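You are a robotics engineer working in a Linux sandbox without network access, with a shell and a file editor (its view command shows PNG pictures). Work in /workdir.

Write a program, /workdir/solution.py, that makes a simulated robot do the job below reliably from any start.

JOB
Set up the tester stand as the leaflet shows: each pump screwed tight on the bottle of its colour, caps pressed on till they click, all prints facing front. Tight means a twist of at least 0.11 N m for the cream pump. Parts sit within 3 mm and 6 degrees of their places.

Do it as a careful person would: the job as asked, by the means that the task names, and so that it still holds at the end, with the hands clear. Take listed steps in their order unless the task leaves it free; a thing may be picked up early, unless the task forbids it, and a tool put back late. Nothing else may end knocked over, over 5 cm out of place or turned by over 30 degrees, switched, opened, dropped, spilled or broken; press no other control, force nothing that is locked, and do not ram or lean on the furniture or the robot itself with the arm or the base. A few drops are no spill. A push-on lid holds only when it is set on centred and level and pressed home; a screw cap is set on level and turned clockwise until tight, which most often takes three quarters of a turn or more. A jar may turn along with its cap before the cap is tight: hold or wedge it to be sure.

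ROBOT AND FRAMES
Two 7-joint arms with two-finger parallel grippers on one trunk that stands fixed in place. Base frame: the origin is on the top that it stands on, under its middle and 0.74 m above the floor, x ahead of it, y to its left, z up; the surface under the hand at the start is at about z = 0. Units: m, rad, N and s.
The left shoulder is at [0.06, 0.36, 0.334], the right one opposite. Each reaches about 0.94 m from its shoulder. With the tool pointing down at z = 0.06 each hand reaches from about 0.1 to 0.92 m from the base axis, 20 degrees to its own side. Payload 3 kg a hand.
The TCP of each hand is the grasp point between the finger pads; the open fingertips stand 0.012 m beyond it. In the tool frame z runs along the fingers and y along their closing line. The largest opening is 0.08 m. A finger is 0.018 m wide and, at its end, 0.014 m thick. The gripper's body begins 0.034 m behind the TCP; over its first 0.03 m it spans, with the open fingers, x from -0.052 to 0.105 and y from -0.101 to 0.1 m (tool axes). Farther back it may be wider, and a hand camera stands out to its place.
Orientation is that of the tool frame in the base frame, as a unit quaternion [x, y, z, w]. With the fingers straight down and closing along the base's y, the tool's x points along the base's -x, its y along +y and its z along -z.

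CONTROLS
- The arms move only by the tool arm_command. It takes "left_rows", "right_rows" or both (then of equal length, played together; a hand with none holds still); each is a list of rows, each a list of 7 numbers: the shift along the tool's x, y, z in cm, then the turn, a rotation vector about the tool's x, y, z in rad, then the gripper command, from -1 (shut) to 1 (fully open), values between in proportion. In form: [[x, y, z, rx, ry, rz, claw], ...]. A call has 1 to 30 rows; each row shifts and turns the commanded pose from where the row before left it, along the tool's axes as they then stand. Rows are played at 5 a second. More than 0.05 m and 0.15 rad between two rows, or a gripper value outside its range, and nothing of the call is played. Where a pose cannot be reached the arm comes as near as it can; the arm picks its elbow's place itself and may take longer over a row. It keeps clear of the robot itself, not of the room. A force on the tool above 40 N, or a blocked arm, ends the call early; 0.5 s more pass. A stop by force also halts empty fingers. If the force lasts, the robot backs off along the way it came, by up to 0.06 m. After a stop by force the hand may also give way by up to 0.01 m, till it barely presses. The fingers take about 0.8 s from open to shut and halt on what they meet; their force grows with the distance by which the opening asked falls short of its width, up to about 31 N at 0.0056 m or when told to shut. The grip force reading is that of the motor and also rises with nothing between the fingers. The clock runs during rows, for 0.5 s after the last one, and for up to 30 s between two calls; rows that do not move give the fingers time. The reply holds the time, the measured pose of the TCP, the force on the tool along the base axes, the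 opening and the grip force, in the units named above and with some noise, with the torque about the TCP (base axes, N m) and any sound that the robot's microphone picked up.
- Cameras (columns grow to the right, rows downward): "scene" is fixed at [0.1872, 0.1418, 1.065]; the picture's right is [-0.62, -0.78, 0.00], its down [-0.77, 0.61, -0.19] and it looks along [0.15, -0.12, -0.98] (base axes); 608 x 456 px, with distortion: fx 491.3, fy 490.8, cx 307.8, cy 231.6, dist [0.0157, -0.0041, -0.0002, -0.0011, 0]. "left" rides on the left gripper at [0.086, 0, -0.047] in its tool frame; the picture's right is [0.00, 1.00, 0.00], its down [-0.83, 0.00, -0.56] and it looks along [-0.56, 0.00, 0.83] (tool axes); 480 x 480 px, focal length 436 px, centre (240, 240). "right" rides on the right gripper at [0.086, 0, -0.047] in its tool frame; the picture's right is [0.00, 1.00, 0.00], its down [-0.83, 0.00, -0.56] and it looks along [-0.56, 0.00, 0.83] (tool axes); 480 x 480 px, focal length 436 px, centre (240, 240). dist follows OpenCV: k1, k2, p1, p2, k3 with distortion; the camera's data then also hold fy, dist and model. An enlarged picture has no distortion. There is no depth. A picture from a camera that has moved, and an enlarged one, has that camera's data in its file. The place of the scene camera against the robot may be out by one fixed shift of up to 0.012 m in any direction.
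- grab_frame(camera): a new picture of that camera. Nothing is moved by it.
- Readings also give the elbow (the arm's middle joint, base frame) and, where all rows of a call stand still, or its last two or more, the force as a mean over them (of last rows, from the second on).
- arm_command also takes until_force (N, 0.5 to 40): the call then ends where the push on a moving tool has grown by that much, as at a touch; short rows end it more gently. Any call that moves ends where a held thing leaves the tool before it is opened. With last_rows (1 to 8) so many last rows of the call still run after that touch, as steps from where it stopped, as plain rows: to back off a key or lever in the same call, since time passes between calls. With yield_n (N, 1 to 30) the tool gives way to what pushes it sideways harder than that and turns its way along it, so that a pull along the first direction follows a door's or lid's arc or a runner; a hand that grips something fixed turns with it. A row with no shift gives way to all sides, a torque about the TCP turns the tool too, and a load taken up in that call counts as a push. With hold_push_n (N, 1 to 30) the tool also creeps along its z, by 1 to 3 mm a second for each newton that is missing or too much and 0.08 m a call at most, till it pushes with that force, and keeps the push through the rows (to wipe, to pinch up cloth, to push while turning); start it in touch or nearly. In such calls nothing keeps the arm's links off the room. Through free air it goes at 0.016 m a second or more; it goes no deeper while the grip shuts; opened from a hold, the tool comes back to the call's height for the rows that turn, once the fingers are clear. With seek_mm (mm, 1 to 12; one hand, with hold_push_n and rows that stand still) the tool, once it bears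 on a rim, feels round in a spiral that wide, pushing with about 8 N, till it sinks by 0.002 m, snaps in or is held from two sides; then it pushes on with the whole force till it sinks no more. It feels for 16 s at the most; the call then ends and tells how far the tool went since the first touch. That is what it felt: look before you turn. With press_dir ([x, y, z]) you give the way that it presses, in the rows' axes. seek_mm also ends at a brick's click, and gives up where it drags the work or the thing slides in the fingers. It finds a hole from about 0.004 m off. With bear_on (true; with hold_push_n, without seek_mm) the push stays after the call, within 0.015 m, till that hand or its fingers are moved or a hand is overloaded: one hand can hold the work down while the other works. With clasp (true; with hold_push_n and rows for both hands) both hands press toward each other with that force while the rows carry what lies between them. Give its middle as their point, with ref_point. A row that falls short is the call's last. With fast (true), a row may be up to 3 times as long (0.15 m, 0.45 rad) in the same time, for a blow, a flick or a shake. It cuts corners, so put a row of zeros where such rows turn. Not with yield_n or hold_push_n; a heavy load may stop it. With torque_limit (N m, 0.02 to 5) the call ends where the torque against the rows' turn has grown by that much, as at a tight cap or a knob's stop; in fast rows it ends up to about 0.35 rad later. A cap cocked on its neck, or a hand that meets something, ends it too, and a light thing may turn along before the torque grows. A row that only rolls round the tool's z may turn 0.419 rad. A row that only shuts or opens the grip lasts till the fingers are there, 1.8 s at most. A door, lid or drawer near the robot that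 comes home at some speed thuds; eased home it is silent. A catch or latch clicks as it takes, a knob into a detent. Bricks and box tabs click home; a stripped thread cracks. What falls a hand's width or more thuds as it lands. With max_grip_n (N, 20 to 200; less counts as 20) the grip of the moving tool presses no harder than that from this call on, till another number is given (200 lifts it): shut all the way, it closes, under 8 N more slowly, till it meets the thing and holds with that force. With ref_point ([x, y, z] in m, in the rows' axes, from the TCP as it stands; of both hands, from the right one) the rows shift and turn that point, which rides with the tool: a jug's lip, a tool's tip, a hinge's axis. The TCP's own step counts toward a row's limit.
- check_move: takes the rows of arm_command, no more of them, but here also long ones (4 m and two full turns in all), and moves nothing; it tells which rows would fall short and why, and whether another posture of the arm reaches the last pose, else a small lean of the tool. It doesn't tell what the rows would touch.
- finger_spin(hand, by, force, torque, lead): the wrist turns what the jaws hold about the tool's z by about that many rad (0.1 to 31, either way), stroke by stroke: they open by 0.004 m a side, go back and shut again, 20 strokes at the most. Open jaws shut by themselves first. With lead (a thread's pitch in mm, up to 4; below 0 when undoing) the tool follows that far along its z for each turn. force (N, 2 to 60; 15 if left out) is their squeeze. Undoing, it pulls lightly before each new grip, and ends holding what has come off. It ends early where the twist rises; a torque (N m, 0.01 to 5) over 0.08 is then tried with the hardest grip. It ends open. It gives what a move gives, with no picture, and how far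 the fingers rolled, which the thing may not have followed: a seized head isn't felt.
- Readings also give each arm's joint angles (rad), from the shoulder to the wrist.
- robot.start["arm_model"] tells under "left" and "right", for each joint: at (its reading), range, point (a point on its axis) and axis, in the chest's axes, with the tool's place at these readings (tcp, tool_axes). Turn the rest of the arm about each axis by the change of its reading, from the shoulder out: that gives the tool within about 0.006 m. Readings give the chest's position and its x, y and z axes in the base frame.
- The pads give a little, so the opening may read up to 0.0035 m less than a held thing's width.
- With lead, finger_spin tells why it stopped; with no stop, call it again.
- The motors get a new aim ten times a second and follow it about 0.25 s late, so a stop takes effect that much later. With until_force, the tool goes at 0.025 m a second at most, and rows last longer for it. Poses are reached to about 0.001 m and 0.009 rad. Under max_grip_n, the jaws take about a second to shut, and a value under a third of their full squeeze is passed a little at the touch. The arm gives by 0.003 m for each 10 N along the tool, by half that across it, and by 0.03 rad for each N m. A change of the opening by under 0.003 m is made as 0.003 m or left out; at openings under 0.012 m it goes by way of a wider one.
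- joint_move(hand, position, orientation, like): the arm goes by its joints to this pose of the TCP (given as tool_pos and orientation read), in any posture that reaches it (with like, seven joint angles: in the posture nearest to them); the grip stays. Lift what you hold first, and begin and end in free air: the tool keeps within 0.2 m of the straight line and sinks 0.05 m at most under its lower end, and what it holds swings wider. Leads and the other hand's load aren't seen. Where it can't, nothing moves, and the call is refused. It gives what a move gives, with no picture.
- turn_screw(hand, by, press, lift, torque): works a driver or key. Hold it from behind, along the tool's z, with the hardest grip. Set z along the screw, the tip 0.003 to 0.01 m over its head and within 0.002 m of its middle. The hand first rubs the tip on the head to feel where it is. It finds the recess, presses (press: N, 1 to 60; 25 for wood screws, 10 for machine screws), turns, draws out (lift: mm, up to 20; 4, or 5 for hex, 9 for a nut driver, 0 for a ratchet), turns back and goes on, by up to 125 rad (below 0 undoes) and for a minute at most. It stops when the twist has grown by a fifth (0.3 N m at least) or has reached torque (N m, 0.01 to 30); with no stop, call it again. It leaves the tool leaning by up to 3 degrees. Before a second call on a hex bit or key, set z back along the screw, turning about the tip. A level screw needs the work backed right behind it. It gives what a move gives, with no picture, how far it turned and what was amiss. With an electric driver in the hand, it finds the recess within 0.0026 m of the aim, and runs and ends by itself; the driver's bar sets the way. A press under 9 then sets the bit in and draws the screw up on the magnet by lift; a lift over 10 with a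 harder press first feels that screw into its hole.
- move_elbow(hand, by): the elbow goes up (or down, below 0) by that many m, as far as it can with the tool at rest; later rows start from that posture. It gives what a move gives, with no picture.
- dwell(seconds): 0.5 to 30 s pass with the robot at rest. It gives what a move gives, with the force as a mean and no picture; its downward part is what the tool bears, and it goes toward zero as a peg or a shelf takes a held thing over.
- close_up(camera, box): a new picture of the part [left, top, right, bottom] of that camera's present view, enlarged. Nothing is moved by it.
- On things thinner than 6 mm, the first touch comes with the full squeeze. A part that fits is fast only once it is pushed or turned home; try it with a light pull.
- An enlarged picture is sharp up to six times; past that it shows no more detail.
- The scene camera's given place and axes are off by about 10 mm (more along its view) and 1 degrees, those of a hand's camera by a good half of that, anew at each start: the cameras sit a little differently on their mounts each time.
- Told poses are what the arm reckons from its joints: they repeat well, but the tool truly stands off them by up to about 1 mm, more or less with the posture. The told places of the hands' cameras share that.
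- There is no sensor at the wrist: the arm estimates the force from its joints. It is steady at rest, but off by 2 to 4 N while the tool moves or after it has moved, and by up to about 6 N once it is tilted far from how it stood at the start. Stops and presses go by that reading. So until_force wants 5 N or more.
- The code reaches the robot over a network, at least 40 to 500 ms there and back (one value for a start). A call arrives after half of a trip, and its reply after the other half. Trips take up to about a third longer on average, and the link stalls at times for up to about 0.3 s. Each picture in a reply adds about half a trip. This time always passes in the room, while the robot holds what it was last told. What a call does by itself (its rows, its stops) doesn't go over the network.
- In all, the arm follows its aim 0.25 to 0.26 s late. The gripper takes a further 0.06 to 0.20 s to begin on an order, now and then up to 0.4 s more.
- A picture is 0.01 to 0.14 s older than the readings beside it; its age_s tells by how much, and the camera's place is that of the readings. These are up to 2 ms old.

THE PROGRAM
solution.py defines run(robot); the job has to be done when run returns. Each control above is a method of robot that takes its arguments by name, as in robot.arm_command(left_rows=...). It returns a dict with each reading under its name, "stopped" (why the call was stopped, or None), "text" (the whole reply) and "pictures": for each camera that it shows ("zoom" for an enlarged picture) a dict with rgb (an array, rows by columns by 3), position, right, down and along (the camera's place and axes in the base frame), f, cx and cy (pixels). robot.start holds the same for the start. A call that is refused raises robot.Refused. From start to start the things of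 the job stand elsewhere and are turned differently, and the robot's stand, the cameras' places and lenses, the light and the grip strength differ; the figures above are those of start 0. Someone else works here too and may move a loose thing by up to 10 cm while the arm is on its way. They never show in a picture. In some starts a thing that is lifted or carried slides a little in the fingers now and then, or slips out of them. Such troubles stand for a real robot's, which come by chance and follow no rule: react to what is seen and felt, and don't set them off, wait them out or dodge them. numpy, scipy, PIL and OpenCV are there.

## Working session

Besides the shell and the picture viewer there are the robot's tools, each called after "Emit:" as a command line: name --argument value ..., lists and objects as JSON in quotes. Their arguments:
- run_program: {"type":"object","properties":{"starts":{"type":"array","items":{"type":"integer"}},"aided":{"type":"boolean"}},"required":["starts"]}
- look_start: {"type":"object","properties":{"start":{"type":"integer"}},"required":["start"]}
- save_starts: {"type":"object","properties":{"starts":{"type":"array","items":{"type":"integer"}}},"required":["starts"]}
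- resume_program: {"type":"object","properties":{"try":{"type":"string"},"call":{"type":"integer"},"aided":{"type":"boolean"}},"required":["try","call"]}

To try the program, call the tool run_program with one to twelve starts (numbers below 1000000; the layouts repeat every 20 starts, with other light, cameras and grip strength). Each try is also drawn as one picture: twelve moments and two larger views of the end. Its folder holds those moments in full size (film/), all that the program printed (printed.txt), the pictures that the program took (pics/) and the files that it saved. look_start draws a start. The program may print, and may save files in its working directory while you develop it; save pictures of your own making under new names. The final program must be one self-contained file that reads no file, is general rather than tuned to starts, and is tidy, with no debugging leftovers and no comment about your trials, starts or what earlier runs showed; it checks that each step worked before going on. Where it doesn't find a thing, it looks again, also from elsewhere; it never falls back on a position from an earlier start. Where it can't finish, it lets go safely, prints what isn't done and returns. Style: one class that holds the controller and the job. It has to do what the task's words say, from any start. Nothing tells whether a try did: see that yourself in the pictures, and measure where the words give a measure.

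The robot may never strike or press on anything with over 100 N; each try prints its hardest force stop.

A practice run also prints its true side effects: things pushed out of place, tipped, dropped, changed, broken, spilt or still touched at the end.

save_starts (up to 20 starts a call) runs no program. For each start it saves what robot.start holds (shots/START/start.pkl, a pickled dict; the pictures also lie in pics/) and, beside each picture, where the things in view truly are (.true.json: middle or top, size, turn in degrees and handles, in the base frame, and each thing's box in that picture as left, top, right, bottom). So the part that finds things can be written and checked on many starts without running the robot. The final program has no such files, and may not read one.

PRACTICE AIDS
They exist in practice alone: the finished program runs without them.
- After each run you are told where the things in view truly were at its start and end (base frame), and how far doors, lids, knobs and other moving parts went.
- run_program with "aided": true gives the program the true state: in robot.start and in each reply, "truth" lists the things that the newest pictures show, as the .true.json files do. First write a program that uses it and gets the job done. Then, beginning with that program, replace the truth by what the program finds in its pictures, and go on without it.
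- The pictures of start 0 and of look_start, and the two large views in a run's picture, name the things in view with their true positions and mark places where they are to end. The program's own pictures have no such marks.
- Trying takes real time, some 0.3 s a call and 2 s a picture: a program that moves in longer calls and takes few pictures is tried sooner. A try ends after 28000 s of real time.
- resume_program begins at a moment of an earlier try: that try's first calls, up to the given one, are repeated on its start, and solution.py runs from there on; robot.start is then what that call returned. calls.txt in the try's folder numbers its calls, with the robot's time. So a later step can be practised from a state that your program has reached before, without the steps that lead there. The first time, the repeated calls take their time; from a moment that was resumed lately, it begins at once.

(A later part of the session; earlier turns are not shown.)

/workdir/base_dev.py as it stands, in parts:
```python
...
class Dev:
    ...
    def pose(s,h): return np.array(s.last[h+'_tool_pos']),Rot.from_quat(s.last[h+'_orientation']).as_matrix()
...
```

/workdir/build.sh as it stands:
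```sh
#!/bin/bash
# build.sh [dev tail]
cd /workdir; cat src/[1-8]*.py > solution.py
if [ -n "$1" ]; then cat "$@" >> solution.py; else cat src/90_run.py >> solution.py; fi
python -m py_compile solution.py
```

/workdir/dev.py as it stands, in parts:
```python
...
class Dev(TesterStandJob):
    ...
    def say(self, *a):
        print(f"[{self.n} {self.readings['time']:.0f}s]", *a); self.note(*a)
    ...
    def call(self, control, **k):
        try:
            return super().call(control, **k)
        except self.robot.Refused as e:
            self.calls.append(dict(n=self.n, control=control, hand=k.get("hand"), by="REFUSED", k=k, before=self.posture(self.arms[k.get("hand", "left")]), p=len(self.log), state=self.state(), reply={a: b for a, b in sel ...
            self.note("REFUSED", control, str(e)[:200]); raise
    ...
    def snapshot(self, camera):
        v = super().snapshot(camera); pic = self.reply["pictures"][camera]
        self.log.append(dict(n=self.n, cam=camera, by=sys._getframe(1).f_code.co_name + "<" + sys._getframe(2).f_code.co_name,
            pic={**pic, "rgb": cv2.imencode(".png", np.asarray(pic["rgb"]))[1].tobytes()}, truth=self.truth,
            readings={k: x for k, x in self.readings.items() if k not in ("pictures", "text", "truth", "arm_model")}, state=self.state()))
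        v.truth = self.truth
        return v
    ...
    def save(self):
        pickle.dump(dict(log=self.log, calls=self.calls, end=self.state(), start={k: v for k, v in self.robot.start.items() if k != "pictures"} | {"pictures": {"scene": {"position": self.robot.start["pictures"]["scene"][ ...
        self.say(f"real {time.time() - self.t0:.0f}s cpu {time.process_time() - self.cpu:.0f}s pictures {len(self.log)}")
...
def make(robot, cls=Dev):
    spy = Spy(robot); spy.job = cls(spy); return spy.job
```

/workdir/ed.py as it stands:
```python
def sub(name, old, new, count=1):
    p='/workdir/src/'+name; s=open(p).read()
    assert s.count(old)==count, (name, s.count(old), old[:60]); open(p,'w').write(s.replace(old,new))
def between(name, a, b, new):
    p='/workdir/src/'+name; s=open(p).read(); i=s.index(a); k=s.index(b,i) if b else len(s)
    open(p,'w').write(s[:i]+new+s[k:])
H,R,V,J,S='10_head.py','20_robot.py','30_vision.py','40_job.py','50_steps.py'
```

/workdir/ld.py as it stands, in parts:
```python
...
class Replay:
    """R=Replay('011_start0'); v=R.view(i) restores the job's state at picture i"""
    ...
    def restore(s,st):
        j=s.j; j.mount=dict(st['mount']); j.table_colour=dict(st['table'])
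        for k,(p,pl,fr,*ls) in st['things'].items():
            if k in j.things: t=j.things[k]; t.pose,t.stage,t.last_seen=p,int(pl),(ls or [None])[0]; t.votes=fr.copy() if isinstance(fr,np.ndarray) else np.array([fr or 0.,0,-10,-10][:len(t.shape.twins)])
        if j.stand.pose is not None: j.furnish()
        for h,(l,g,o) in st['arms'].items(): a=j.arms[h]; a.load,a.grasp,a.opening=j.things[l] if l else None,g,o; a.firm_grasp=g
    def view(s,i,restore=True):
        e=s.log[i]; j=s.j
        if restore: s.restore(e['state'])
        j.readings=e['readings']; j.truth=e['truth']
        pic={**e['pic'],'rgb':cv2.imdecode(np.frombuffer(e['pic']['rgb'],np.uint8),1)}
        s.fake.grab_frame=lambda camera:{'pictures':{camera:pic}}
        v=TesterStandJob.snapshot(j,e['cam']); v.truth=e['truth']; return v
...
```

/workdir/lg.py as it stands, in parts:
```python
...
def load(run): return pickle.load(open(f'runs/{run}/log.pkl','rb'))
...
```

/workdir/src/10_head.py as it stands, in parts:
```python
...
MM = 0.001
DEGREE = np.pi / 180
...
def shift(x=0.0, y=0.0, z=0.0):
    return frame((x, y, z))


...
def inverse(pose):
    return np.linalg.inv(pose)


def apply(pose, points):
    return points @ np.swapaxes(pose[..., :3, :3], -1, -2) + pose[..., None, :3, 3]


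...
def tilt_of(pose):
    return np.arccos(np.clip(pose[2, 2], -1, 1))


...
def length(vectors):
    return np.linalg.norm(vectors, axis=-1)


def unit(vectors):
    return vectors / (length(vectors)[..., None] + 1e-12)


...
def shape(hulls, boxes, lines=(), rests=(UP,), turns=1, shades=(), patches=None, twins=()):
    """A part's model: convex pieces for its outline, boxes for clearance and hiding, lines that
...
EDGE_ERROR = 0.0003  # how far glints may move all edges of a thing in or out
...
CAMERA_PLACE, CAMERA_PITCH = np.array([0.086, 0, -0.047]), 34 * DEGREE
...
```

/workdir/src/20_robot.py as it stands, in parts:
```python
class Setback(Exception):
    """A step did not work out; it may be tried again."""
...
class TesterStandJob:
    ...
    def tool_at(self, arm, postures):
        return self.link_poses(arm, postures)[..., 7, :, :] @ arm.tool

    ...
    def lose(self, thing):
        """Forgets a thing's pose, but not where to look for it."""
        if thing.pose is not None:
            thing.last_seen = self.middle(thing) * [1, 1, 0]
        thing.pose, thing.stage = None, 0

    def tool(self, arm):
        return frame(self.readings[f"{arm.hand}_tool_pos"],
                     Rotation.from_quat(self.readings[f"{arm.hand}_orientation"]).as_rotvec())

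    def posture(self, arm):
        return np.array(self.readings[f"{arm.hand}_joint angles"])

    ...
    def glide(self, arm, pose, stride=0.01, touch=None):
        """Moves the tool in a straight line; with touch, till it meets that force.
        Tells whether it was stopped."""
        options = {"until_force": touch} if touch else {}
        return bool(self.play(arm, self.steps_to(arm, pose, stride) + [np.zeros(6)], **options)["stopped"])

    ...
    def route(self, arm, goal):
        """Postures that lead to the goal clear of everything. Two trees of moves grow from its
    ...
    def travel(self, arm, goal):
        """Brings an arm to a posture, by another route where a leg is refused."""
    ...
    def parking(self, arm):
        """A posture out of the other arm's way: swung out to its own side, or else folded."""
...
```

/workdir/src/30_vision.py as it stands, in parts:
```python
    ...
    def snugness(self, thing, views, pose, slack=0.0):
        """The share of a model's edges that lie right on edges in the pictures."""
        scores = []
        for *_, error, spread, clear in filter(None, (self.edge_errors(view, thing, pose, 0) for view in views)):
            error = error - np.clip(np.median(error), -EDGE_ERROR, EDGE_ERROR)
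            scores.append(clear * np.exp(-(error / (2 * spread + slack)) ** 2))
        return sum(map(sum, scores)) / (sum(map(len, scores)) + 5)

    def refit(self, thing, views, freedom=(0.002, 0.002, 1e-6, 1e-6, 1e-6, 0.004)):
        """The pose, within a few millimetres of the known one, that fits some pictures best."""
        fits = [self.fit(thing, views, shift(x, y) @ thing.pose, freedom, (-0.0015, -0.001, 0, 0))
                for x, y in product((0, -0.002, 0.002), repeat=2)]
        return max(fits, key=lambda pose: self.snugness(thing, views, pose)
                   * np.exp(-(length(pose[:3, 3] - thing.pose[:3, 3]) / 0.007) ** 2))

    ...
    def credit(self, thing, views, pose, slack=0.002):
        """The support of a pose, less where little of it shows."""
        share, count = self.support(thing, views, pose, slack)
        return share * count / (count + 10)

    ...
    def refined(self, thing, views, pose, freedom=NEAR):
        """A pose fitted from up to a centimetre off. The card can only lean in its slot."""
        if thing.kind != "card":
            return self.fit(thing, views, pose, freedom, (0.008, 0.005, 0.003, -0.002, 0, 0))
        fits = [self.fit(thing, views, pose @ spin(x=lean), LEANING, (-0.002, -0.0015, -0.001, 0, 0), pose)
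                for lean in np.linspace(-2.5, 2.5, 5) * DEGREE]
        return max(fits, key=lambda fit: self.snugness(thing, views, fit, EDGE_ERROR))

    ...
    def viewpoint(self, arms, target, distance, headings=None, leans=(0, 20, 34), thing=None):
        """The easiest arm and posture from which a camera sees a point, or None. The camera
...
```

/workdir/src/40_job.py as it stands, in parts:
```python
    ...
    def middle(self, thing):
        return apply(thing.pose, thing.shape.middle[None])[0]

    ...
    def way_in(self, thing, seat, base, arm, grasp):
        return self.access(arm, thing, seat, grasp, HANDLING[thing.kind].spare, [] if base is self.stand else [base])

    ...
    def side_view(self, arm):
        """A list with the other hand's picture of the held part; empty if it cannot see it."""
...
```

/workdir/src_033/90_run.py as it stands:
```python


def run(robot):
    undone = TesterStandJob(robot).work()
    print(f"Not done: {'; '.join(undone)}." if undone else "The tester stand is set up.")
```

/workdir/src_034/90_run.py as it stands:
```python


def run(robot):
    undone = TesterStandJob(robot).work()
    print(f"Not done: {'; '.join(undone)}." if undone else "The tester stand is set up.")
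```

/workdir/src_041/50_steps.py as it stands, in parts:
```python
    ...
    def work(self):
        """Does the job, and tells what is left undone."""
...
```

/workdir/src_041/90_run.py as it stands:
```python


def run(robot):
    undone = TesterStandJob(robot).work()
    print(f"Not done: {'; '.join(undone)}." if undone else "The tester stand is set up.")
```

```bash
cd /workdir && python - <<'E'
from ed import *
between(J,'''        angles = np.array((0, 20, -20, 40, -40) if thing.kind''','''    def measure_slide''','''        across = np.arctan2(*self.tool(arm)[1::-1, 1])
        for angles, distance in (((0, 20, 40) if thing.kind == "card" else (35, 55), 0.22),
                                 ((10, 25, 45), 0.28), ((0, 70), 0.22)):
            headings = [across + (side * angle + half) * DEGREE for angle, side, half in product(angles, (1, -1), (0, 180))]
            if views := self.look_at(thing.pose[:3, 3], distance + thing.shape.size / 2, [other],
                                     leans=(65, 50), thing=thing, headings=headings):
                return views
        return []

''')
E
cat > t101.py <<'E'
from ld import *
for run,own,i in pickle.load(open('t100.pkl','rb')):
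    if own!=i: continue
    R=Replay(run); j=R.j; v=R.view(own); arm=j.arms[R.log[own]['cam']]; th=arm.load; j.active=arm; j.floor=0
    def look_at(target,distance,arms,**o):
        f=j.viewpoint(arms,target,distance,**o)
        if f:
            eye=(j.tool_at(*f)@shift(*CAMERA_PLACE))[:3,3]
            return [(round(distance,2),(unit(eye-target)@j.tool(arm)[:3,:3]).round(2))]
    j.look_at=look_at
    print(run,i,th.name,j.side_view(arm))
E
OMP_NUM_THREADS=1 timeout 560 python t101.py
```

```text
033_start2095 118 cap 2 [(np.float64(0.3), array([-0.51,  0.64, -0.57]))]
034_start2101 106 cap 3 [(np.float64(0.3), array([-0.51,  0.64, -0.57]))]
034_start2101 107 cap 3 [(np.float64(0.3), array([-0.53,  0.64, -0.56]))]
039_start2123 47 green bottle [(np.float64(0.33), array([ 0.16, -0.9 , -0.42]))]
039_start2130 51 green pump [(np.float64(0.31), array([ 0.4 ,  0.64, -0.65]))]
042_start2132 83 cap 3 [(np.float64(0.3), array([-0.51,  0.64, -0.58]))]
042_start2135 82 cap 2 [(np.float64(0.3), array([-0.26,  0.82, -0.51]))]
042_start2135 83 cap 2 [(np.float64(0.3), array([-0.27,  0.82, -0.5 ]))]
042_start2135 91 cap 3 [(np.float64(0.3), array([-0.51,  0.64, -0.57]))]
042_start2135 92 cap 3 [(np.float64(0.3), array([-0.49,  0.64, -0.59]))]
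042_start2136 78 cap 1 [(np.float64(0.3), array([-0.51,  0.64, -0.57]))]
042_start2138 68 orange pump [(np.float64(0.31), array([-0.48, -0.82, -0.31]))]
042_start2138 109 cap 3 [(np.float64(0.3), array([-0.04,  0.89, -0.45]))]
042_start2138 110 cap 3 [(np.float64(0.3), array([-0.51,  0.64, -0.57]))]
```

```bash
cd /workdir && python - <<'E'
from ed import *
sub(J,'''        for angles, distance in (((0, 20, 40) if thing.kind == "card" else (35, 55), 0.22),
                                 ((10, 25, 45), 0.28), ((0, 70), 0.22)):
            headings = [across + (side * angle + half) * DEGREE for angle, side, half in product(angles, (1, -1), (0, 180))]
''','''        for angles, distance in (((0, 20, 40) if thing.kind == "card" else (35, 55), 0.22), ((10, 25, 45), 0.28)):
            headings = across + np.add.outer(np.outer(angles, (1, -1)), (0, 180)).ravel() * DEGREE
''')
E
cat > t102.py <<'E'
from ld import *
import os
for run in sorted(os.listdir('runs')):
    if run<'032' or not os.path.exists(f'runs/{run}/log.pkl'): continue
    try: R=Replay(run)
    except IndexError: continue
    j=R.j; card=j.things['card']
    for i,e in enumerate(R.log[:-1]):
        p=e['state']['things']['card'][0]
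        if e['by'].startswith('let_go') and R.log[i+1]['by'].startswith('let_go') and p is not None:
            R.restore(e['state'])
            if length((p-card.seat)[:3,3])>.02: continue
            views=[R.view(i),R.view(i+1)]; card.pose=card.seat
            seen=j.refit(j.stand,views)@inverse(j.stand.pose); pose=j.refined(card,views,seen@card.seat); off=inverse(card.seat)@inverse(seen)@pose
            t=[t for v in views for t in v.truth if t['name']=='poster card']
            print(run,i,f"tilt {tilt_of(off)/DEGREE:.2f} mid {(off@shift(z=.09))[:2,3]/MM} snug {j.snugness(card,views,pose,EDGE_ERROR):.2f} cr {j.credit(card,views,pose):.2f}",t and (t[-1]['centre'],t[-1]['tilt']),flush=True)
E
OMP_NUM_THREADS=1 timeout 560 python t102.py
```

```text
032_start2060 98 tilt 0.03 mid [-0.0505  0.0187] snug 0.87 cr 0.92 ([0.42, 0.1, 0.102], 0)
032_start2061 112 tilt 2.61 mid [-0.7245 -3.1161] snug 0.94 cr 0.89 ([0.417, -0.2, 0.102], 2)
032_start2061 115 tilt 0.24 mid [-0.0895  0.1349] snug 0.95 cr 0.93 ([0.42, -0.2, 0.102], 0)
032_start2069 144 tilt 0.19 mid [0.    0.301] snug 0.91 cr 0.92 ([0.368, -0.056, 0.102], 0)
032_start2079 130 tilt 0.12 mid [ 0.5064 -0.1873] snug 0.92 cr 0.89 ([0.42, 0.0, 0.102], 0)
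033_start2081 200 tilt 2.80 mid [ 0.277 -3.735] snug 0.92 cr 0.90 ([0.417, -0.2, 0.102], 2)
033_start2081 203 tilt 2.36 mid [-0.8461  3.2172] snug 0.90 cr 0.89 ([0.423, -0.2, 0.102], 2)
033_start2081 206 tilt 0.08 mid [-1.1466  0.1215] snug 0.94 cr 0.90 ([0.42, -0.199, 0.102], 0)
033_start2082 153 tilt 2.40 mid [-0.7381  2.7715] snug 0.93 cr 0.92 ([0.423, 0.2, 0.102], 2)
033_start2082 156 tilt 0.12 mid [ 0.6241 -0.0588] snug 0.94 cr 0.94 ([0.42, 0.2, 0.102], 0)
033_start2084 185 tilt 0.08 mid [0.2841 0.1228] snug 0.92 cr 0.87 ([0.439, -0.127, 0.102], 0)
033_start2089 369 tilt 0.03 mid [-0.4398 -0.6502] snug 0.84 cr 0.81 ([0.367, -0.056, 0.102], 0)
033_start2090 172 tilt 2.52 mid [-0.0993  3.1032] snug 0.91 cr 0.93 ([0.423, 0.099, 0.102], 2)
033_start2090 175 tilt 0.06 mid [0.2071 0.0916] snug 0.92 cr 0.92 ([0.42, 0.099, 0.102], 0)
033_start2095 212 tilt 0.06 mid [-0.085   0.2212] snug 0.93 cr 0.86 ([0.42, -0.2, 0.102], 0)
033_start2097 265 tilt 0.28 mid [ 4.5926 -0.002 ] snug 0.76 cr 0.66 ([0.42, -0.1, 0.102], 0)
033_start2097 275 tilt 0.05 mid [ 0.1433 -0.1829] snug 0.91 cr 0.81 ([0.42, -0.1, 0.102], 0)
034_start2100 97 tilt 2.47 mid [-0.7596  3.1304] snug 0.89 cr 0.89 ([0.423, 0.099, 0.102], 2)
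034_start2100 100 tilt 0.09 mid [0.5587 0.1927] snug 0.94 cr 0.92 ([0.42, 0.099, 0.102], 0)
034_start2101 128 tilt 0.11 mid [-0.705   0.3371] snug 0.91 cr 0.83 ([0.42, -0.2, 0.102], 0)
034_start2103 112 tilt 0.27 mid [0.2888 0.3561] snug 0.90 cr 0.81 ([0.42, 0.2, 0.102], 0)
034_start2104 98 tilt 0.05 mid [ 0.016  -0.1147] snug 0.95 cr 0.92 ([0.439, -0.127, 0.102], 0)
034_start2106 98 tilt 0.00 mid [ 1.2197 -0.0975] snug 0.92 cr 0.93 ([0.42, 0.05, 0.102], 0)
034_start2110 138 tilt 0.06 mid [-0.8374 -0.1363] snug 0.94 cr 0.89 ([0.42, 0.101, 0.102], 0)
034_start2111 112 tilt 0.37 mid [-0.1283  0.5321] snug 0.82 cr 0.68 ([0.42, 0.199, 0.102], 0)
034_start2113 101 tilt 0.13 mid [-0.8149  0.0946] snug 0.91 cr 0.83 ([0.438, -0.127, 0.102], 0)
034_start2114 158 tilt 0.01 mid [-1.334  -0.2442] snug 0.91 cr 0.94 ([0.42, 0.0, 0.102], 0)
034_start2117 107 tilt 0.02 mid [ 1.0668 -0.1549] snug 0.92 cr 0.92 ([0.42, -0.101, 0.102], 0)
034_start2118 106 tilt 0.18 mid [0.1086 0.2775] snug 0.93 cr 0.87 ([0.42, -0.2, 0.102], 0)
039_start2120 127 tilt 2.34 mid [ 0.0581 -3.0274] snug 0.93 cr 0.91 ([0.417, 0.1, 0.102], 2)
039_start2120 130 tilt 0.23 mid [-0.0059 -0.0566] snug 0.91 cr 0.93 ([0.42, 0.1, 0.102], 0)
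039_start2121 101 tilt 0.11 mid [ 0.357  -0.0912] snug 0.90 cr 0.91 ([0.42, -0.2, 0.102], 0)
039_start2122 105 tilt 0.01 mid [-1.0211 -0.0241] snug 0.94 cr 0.92 ([0.42, 0.201, 0.102], 0)
039_start2123 128 tilt 0.25 mid [ 0.2278 -0.2677] snug 0.92 cr 0.86 ([0.42, 0.2, 0.102], 0)
039_start2124 106 tilt 0.02 mid [-0.404  -0.0324] snug 0.94 cr 0.94 ([0.439, -0.127, 0.102], 0)
039_start2125 108 tilt 0.02 mid [ 0.8963 -0.2541] snug 0.91 cr 0.89 ([0.42, -0.1, 0.102], 0)
039_start2127 108 tilt 0.08 mid [ 0.3062 -0.0401] snug 0.94 cr 0.92 ([0.438, -0.127, 0.102], 0)
039_start2128 102 tilt 0.07 mid [ 0.1868 -0.113 ] snug 0.92 cr 0.84 ([0.439, -0.127, 0.102], 0)
039_start2129 135 tilt 0.01 mid [0.0645 0.3043] snug 0.91 cr 0.86 ([0.368, -0.056, 0.102], 0)
039_start2130 114 tilt 0.02 mid [0.1086 0.0269] snug 0.92 cr 0.94 ([0.42, 0.099, 0.102], 0)
039_start2131 114 tilt 0.09 mid [-0.2717 -0.1291] snug 0.77 cr 0.73 ([0.42, 0.2, 0.102], 0)
041_start2126 9 tilt 0.27 mid [-0.1018 -0.2771] snug 0.78 cr 0.70 ([0.42, 0.05, 0.102], 0)
042_start2132 102 tilt 0.16 mid [ 0.2497 -0.0744] snug 0.93 cr 0.79 ([0.42, -0.1, 0.102], 0)
042_start2133 101 tilt 2.61 mid [-0.1203  3.5213] snug 0.91 cr 0.92 ([0.441, -0.125, 0.102], 2)
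042_start2133 104 tilt 0.18 mid [-0.0863 -0.0165] snug 0.90 cr 0.79 ([0.438, -0.127, 0.102], 0)
042_start2134 107 tilt 0.07 mid [-0.4381 -0.1606] snug 0.89 cr 0.91 ([0.42, 0.0, 0.102], 0)
042_start2135 114 tilt 2.44 mid [-0.1398 -3.3286] snug 0.94 cr 0.92 ([0.417, -0.201, 0.102], 2)
042_start2135 117 tilt 0.02 mid [-0.009  -0.0307] snug 0.94 cr 0.94 ([0.42, -0.201, 0.102], 0)
042_start2136 115 tilt 0.09 mid [0.0785 0.2457] snug 0.89 cr 0.89 ([0.42, -0.1, 0.102], 0)
042_start2137 100 tilt 0.10 mid [-0.6763 -0.1509] snug 0.91 cr 0.89 ([0.42, -0.1, 0.102], 0)
042_start2138 127 tilt 0.12 mid [ 0.0561 -0.0938] snug 0.91 cr 0.80 ([0.42, -0.2, 0.102], 0)
042_start2139 141 tilt 0.10 mid [-0.2619  0.1975] snug 0.94 cr 0.90 ([0.42, 0.0, 0.102], 0)
042_start2140 104 tilt 0.05 mid [-0.6808 -0.2022] snug 0.88 cr 0.89 ([0.42, 0.1, 0.102], 0)
042_start2141 102 tilt 0.30 mid [0.6453 0.3043] snug 0.89 cr 0.82 ([0.42, -0.201, 0.102], 0)
042_start2142 111 tilt 0.00 mid [-0.0537  0.0089] snug 0.94 cr 0.94 ([0.42, 0.2, 0.102], 0)
042_start2143 110 tilt 0.05 mid [0.7907 0.0732] snug 0.91 cr 0.90 ([0.42, 0.199, 0.102], 0)
```

```bash
cd /workdir && cat r_chaos.py; head -c 1500 r_card.py; echo; grep -h "left the tool" runs/*/moves.txt | awk '{print $5,$6}' | cut -c1-32 | sort | uniq -c | sort -rn
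```

```text
class Chaos(Dev):
    def drop(self, arm, how):
        th = arm.load; arm.load = None; where = self.middle(th); self.fate[th.name].pop(0)
        self.set_fingers(arm, self.width(arm) + 0.03); self.play(arm, [np.zeros(6)] * 3); self.lose(th)
        self.say("DROP", th.name, how, "from", apply(inverse(self.stand.pose), where[None])[0].round(2))
        raise Setback("dropped")
    def due(self, th):
        return bool(self.fate.get(th.name))
    def lift(self, arm, way):
        if self.due(arm.load) and self.fate[arm.load.name][0] < 0.3:
            self.glide(arm, way.over(self.rng.uniform(0.5, 1) * way.top) @ self.tool(arm), 0.012)
            arm.load.pose = self.tool(arm) @ inverse(arm.grasp); self.drop(arm, "lift")
        super().lift(arm, way)
    def hover(self, arm, seat, base):
        th = arm.load
        if self.due(th):
            way = self.way_in(th, seat, base, arm, arm.grasp)
            if way:
                other = self.other(arm); self.travel(other, self.parking(other))
                path = [self.posture(arm)] + self.route(arm, way.posture); u = self.fate[th.name][0] * (len(path) - 1); k = int(u)
                self.travel(arm, path[k] + (path[k + 1] - path[k]) * (u - k)); self.drop(arm, "way")
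        return super().hover(arm, seat, base)
    def drag(self, thing, arm, posture, poses):
        self.say("   drag", thing.name, arm.hand, [apply(inverse(self.stand.pose), q[None, :3, 3])[0].round(2).tolist() for q in poses[1:3]]); super().drag(thing, arm, posture, poses)
    def work(self):
        steps = self.steps()
        for _ in range(200):
            undone = [s for s in steps if s.thing.stage < s.stage and s.tries < 5 and not getattr(s.thing, "dead", 0)]
            if not undone: break
            self.attempt(undone[0])
            s = undone[0]
            if s.thing.stage < s.stage and s.tries >= 5:
                self.say("GAVE UP", s.aim); s.thing.dead = 1
                if s.thing is self.stand: break
                with suppress(Setback): self.put_back()
                c = s.thing.colour
                if s.thing.kind == "bottle": self.things[f"{c} pump"].dead = 1
                if s.thing.kind in ("bottle", "pump"): self.things[f"cap {COLOURS.index(c) + 1}"].dead = 1
        self.withdraw()
        return [s.aim for s in steps if s.thing.stage < s.stage]
def run(robot):
    j = make(robot, Chaos); j.rng = np.random.default_rng(int(abs(robot.start["pictures"]["scene"]["position"][0]) * 1e5)); j.dropped = set()
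    j.fate = {n: [j.rng.random()] for n, t in j.things.items() if j.rng.random() < {"bottle": .45, "cap": .55}.get(t.kind, 0)} | {"block": list(j.rng.uniform(.5, 1, 2))}
    try:
        j.say("LEFT", j.work())
    except Exception:
        traceback.print_exc(file=sys.stdout)
    finally:
        j.save()
def run(robot):
    j = revive(robot); card = j.things["card"]
    try:
        for k in range(5):
            try: j.straighten(card)
            except Setback as e: print(e); j.back_out()
            print(k, j.active.hand, j.err(card), [(t["centre"], t["tilt"]) for t in j.truth if t["name"] == "poster card"])
            if k % 2:   # tip it the other way
                arm = j.active; T = j.tool(arm); j.set_fingers(arm, 0.02); j.glide(arm, shift(z=-0.123) @ T, 0.01, touch=6); j.glide(arm, shift(*T[:3, 1] * 0.0135 - 0.123 * UP) @ T, 0.002, touch=5); j.rise(arm, 0.123)
                j.snapshot(arm.hand); print("  tipped", [(t["centre"], t["tilt"]) for t in j.truth if t["name"] == "poster card"])
    except Exception:
        traceback.print_exc(file=sys.stdout)
    finally:
        j.save()

     15 arm_c glide<lift<take<take<fetch
     11 joint swing<travel<take_turn<hov
      9 arm_c glide<lift<lift<take<take<
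      5 joint swing<travel<take_turn<set
      5 arm_c glide<lift<take<take<reloc
      4 joint swing<swing<travel<take_tu
      4 arm_c glide<blocked<lift<take<ta
      3 arm_c glide<lift<take<install<at
      2 joint swing<travel<hover<set_in<
      2 joint swing<swing<swing<travel<t
      2 joint swing<swing<swing<swing<tr
      1 arm_c glide<hover<hover<set_in<i
      1 arm_c glide<blocked<approach<set
```

```bash
cd /workdir && cat > r_cardfall.py <<'E'
class Fall(Dev):
    dropped = False
    def hover(self, arm, seat, base):
        th = arm.load
        if th.kind == "card" and not self.dropped:
            self.dropped = True
            way = self.way_in(th, seat, base, arm, arm.grasp)
            other = self.other(arm); self.travel(other, self.parking(other))
            path = [self.posture(arm)] + self.route(arm, way.posture); u = self.rng.uniform(0.1, 0.95) * (len(path) - 1); k = int(u)
            q = path[k] + (path[k + 1] - path[k]) * (u - k)
            ahead = unit((self.tool_at(arm, q + (path[k + 1] - path[k]) * 0.02) - self.tool_at(arm, q))[:3, 3] * [1, 1, 0])
            self.travel(arm, q); v = self.rng.uniform(0.008, 0.022)
            self.glide(arm, shift(*-ahead * v * 1.5) @ self.tool(arm))
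            row = [*map(float, ahead @ self.tool(arm)[:3, :3] * v * 100), 0, 0, 0]
            arm.load = None; where = self.middle(th)
            self.call("arm_command", **{f"{arm.hand}_rows": [row + [-1]] * 2 + [row + [-0.6]] + [[0, 0, 0, 0, 0, 0, -0.6]] * 6})
            arm.opening = 0.016; self.lose(th)
            self.say("DROP from", apply(inverse(self.stand.pose), where[None])[0].round(2))
            raise Setback("dropped")
        return super().hover(arm, seat, base)
    def steps(self):
        return [s for s in super().steps() if s.thing.kind in ("bottle", "card") or "survey" in s.aim or "on its bottle" in s.aim]
    def survey(self, views=()):
        if not self.dropped: return super().survey(views)
        for x, y in [(-0.22, 0.08), (-0.15, -0.2), (0.12, -0.1)]:
            self.look_at((self.stand.pose @ shift(x, y))[:3, 3], 0.44, leans=(0, 15))
        self.snapshot("scene")
        t = [t for e in self.log[-7:] for t in e["truth"] if t["name"] == "poster card"][-1:]
        self.say("CARD", [(apply(inverse(self.stand.pose), np.array([c["centre"]]))[0].round(3), c["tilt"]) for c in t])
        raise KeyError
def run(robot):
    j = make(robot, Fall); j.rng = np.random.default_rng(int(abs(robot.start["pictures"]["scene"]["position"][0]) * 1e5))
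    try:
        j.say("LEFT", j.work())
    except KeyError:
        pass
    except Exception:
        traceback.print_exc(file=sys.stdout)
    finally:
        j.save()
E
./build.sh dev.py r_cardfall.py; df -h /workdir | tail -1; du -sh runs
```

```text
/dev/vda        252G  7.9G   74G  10% /
6.2G	runs
```

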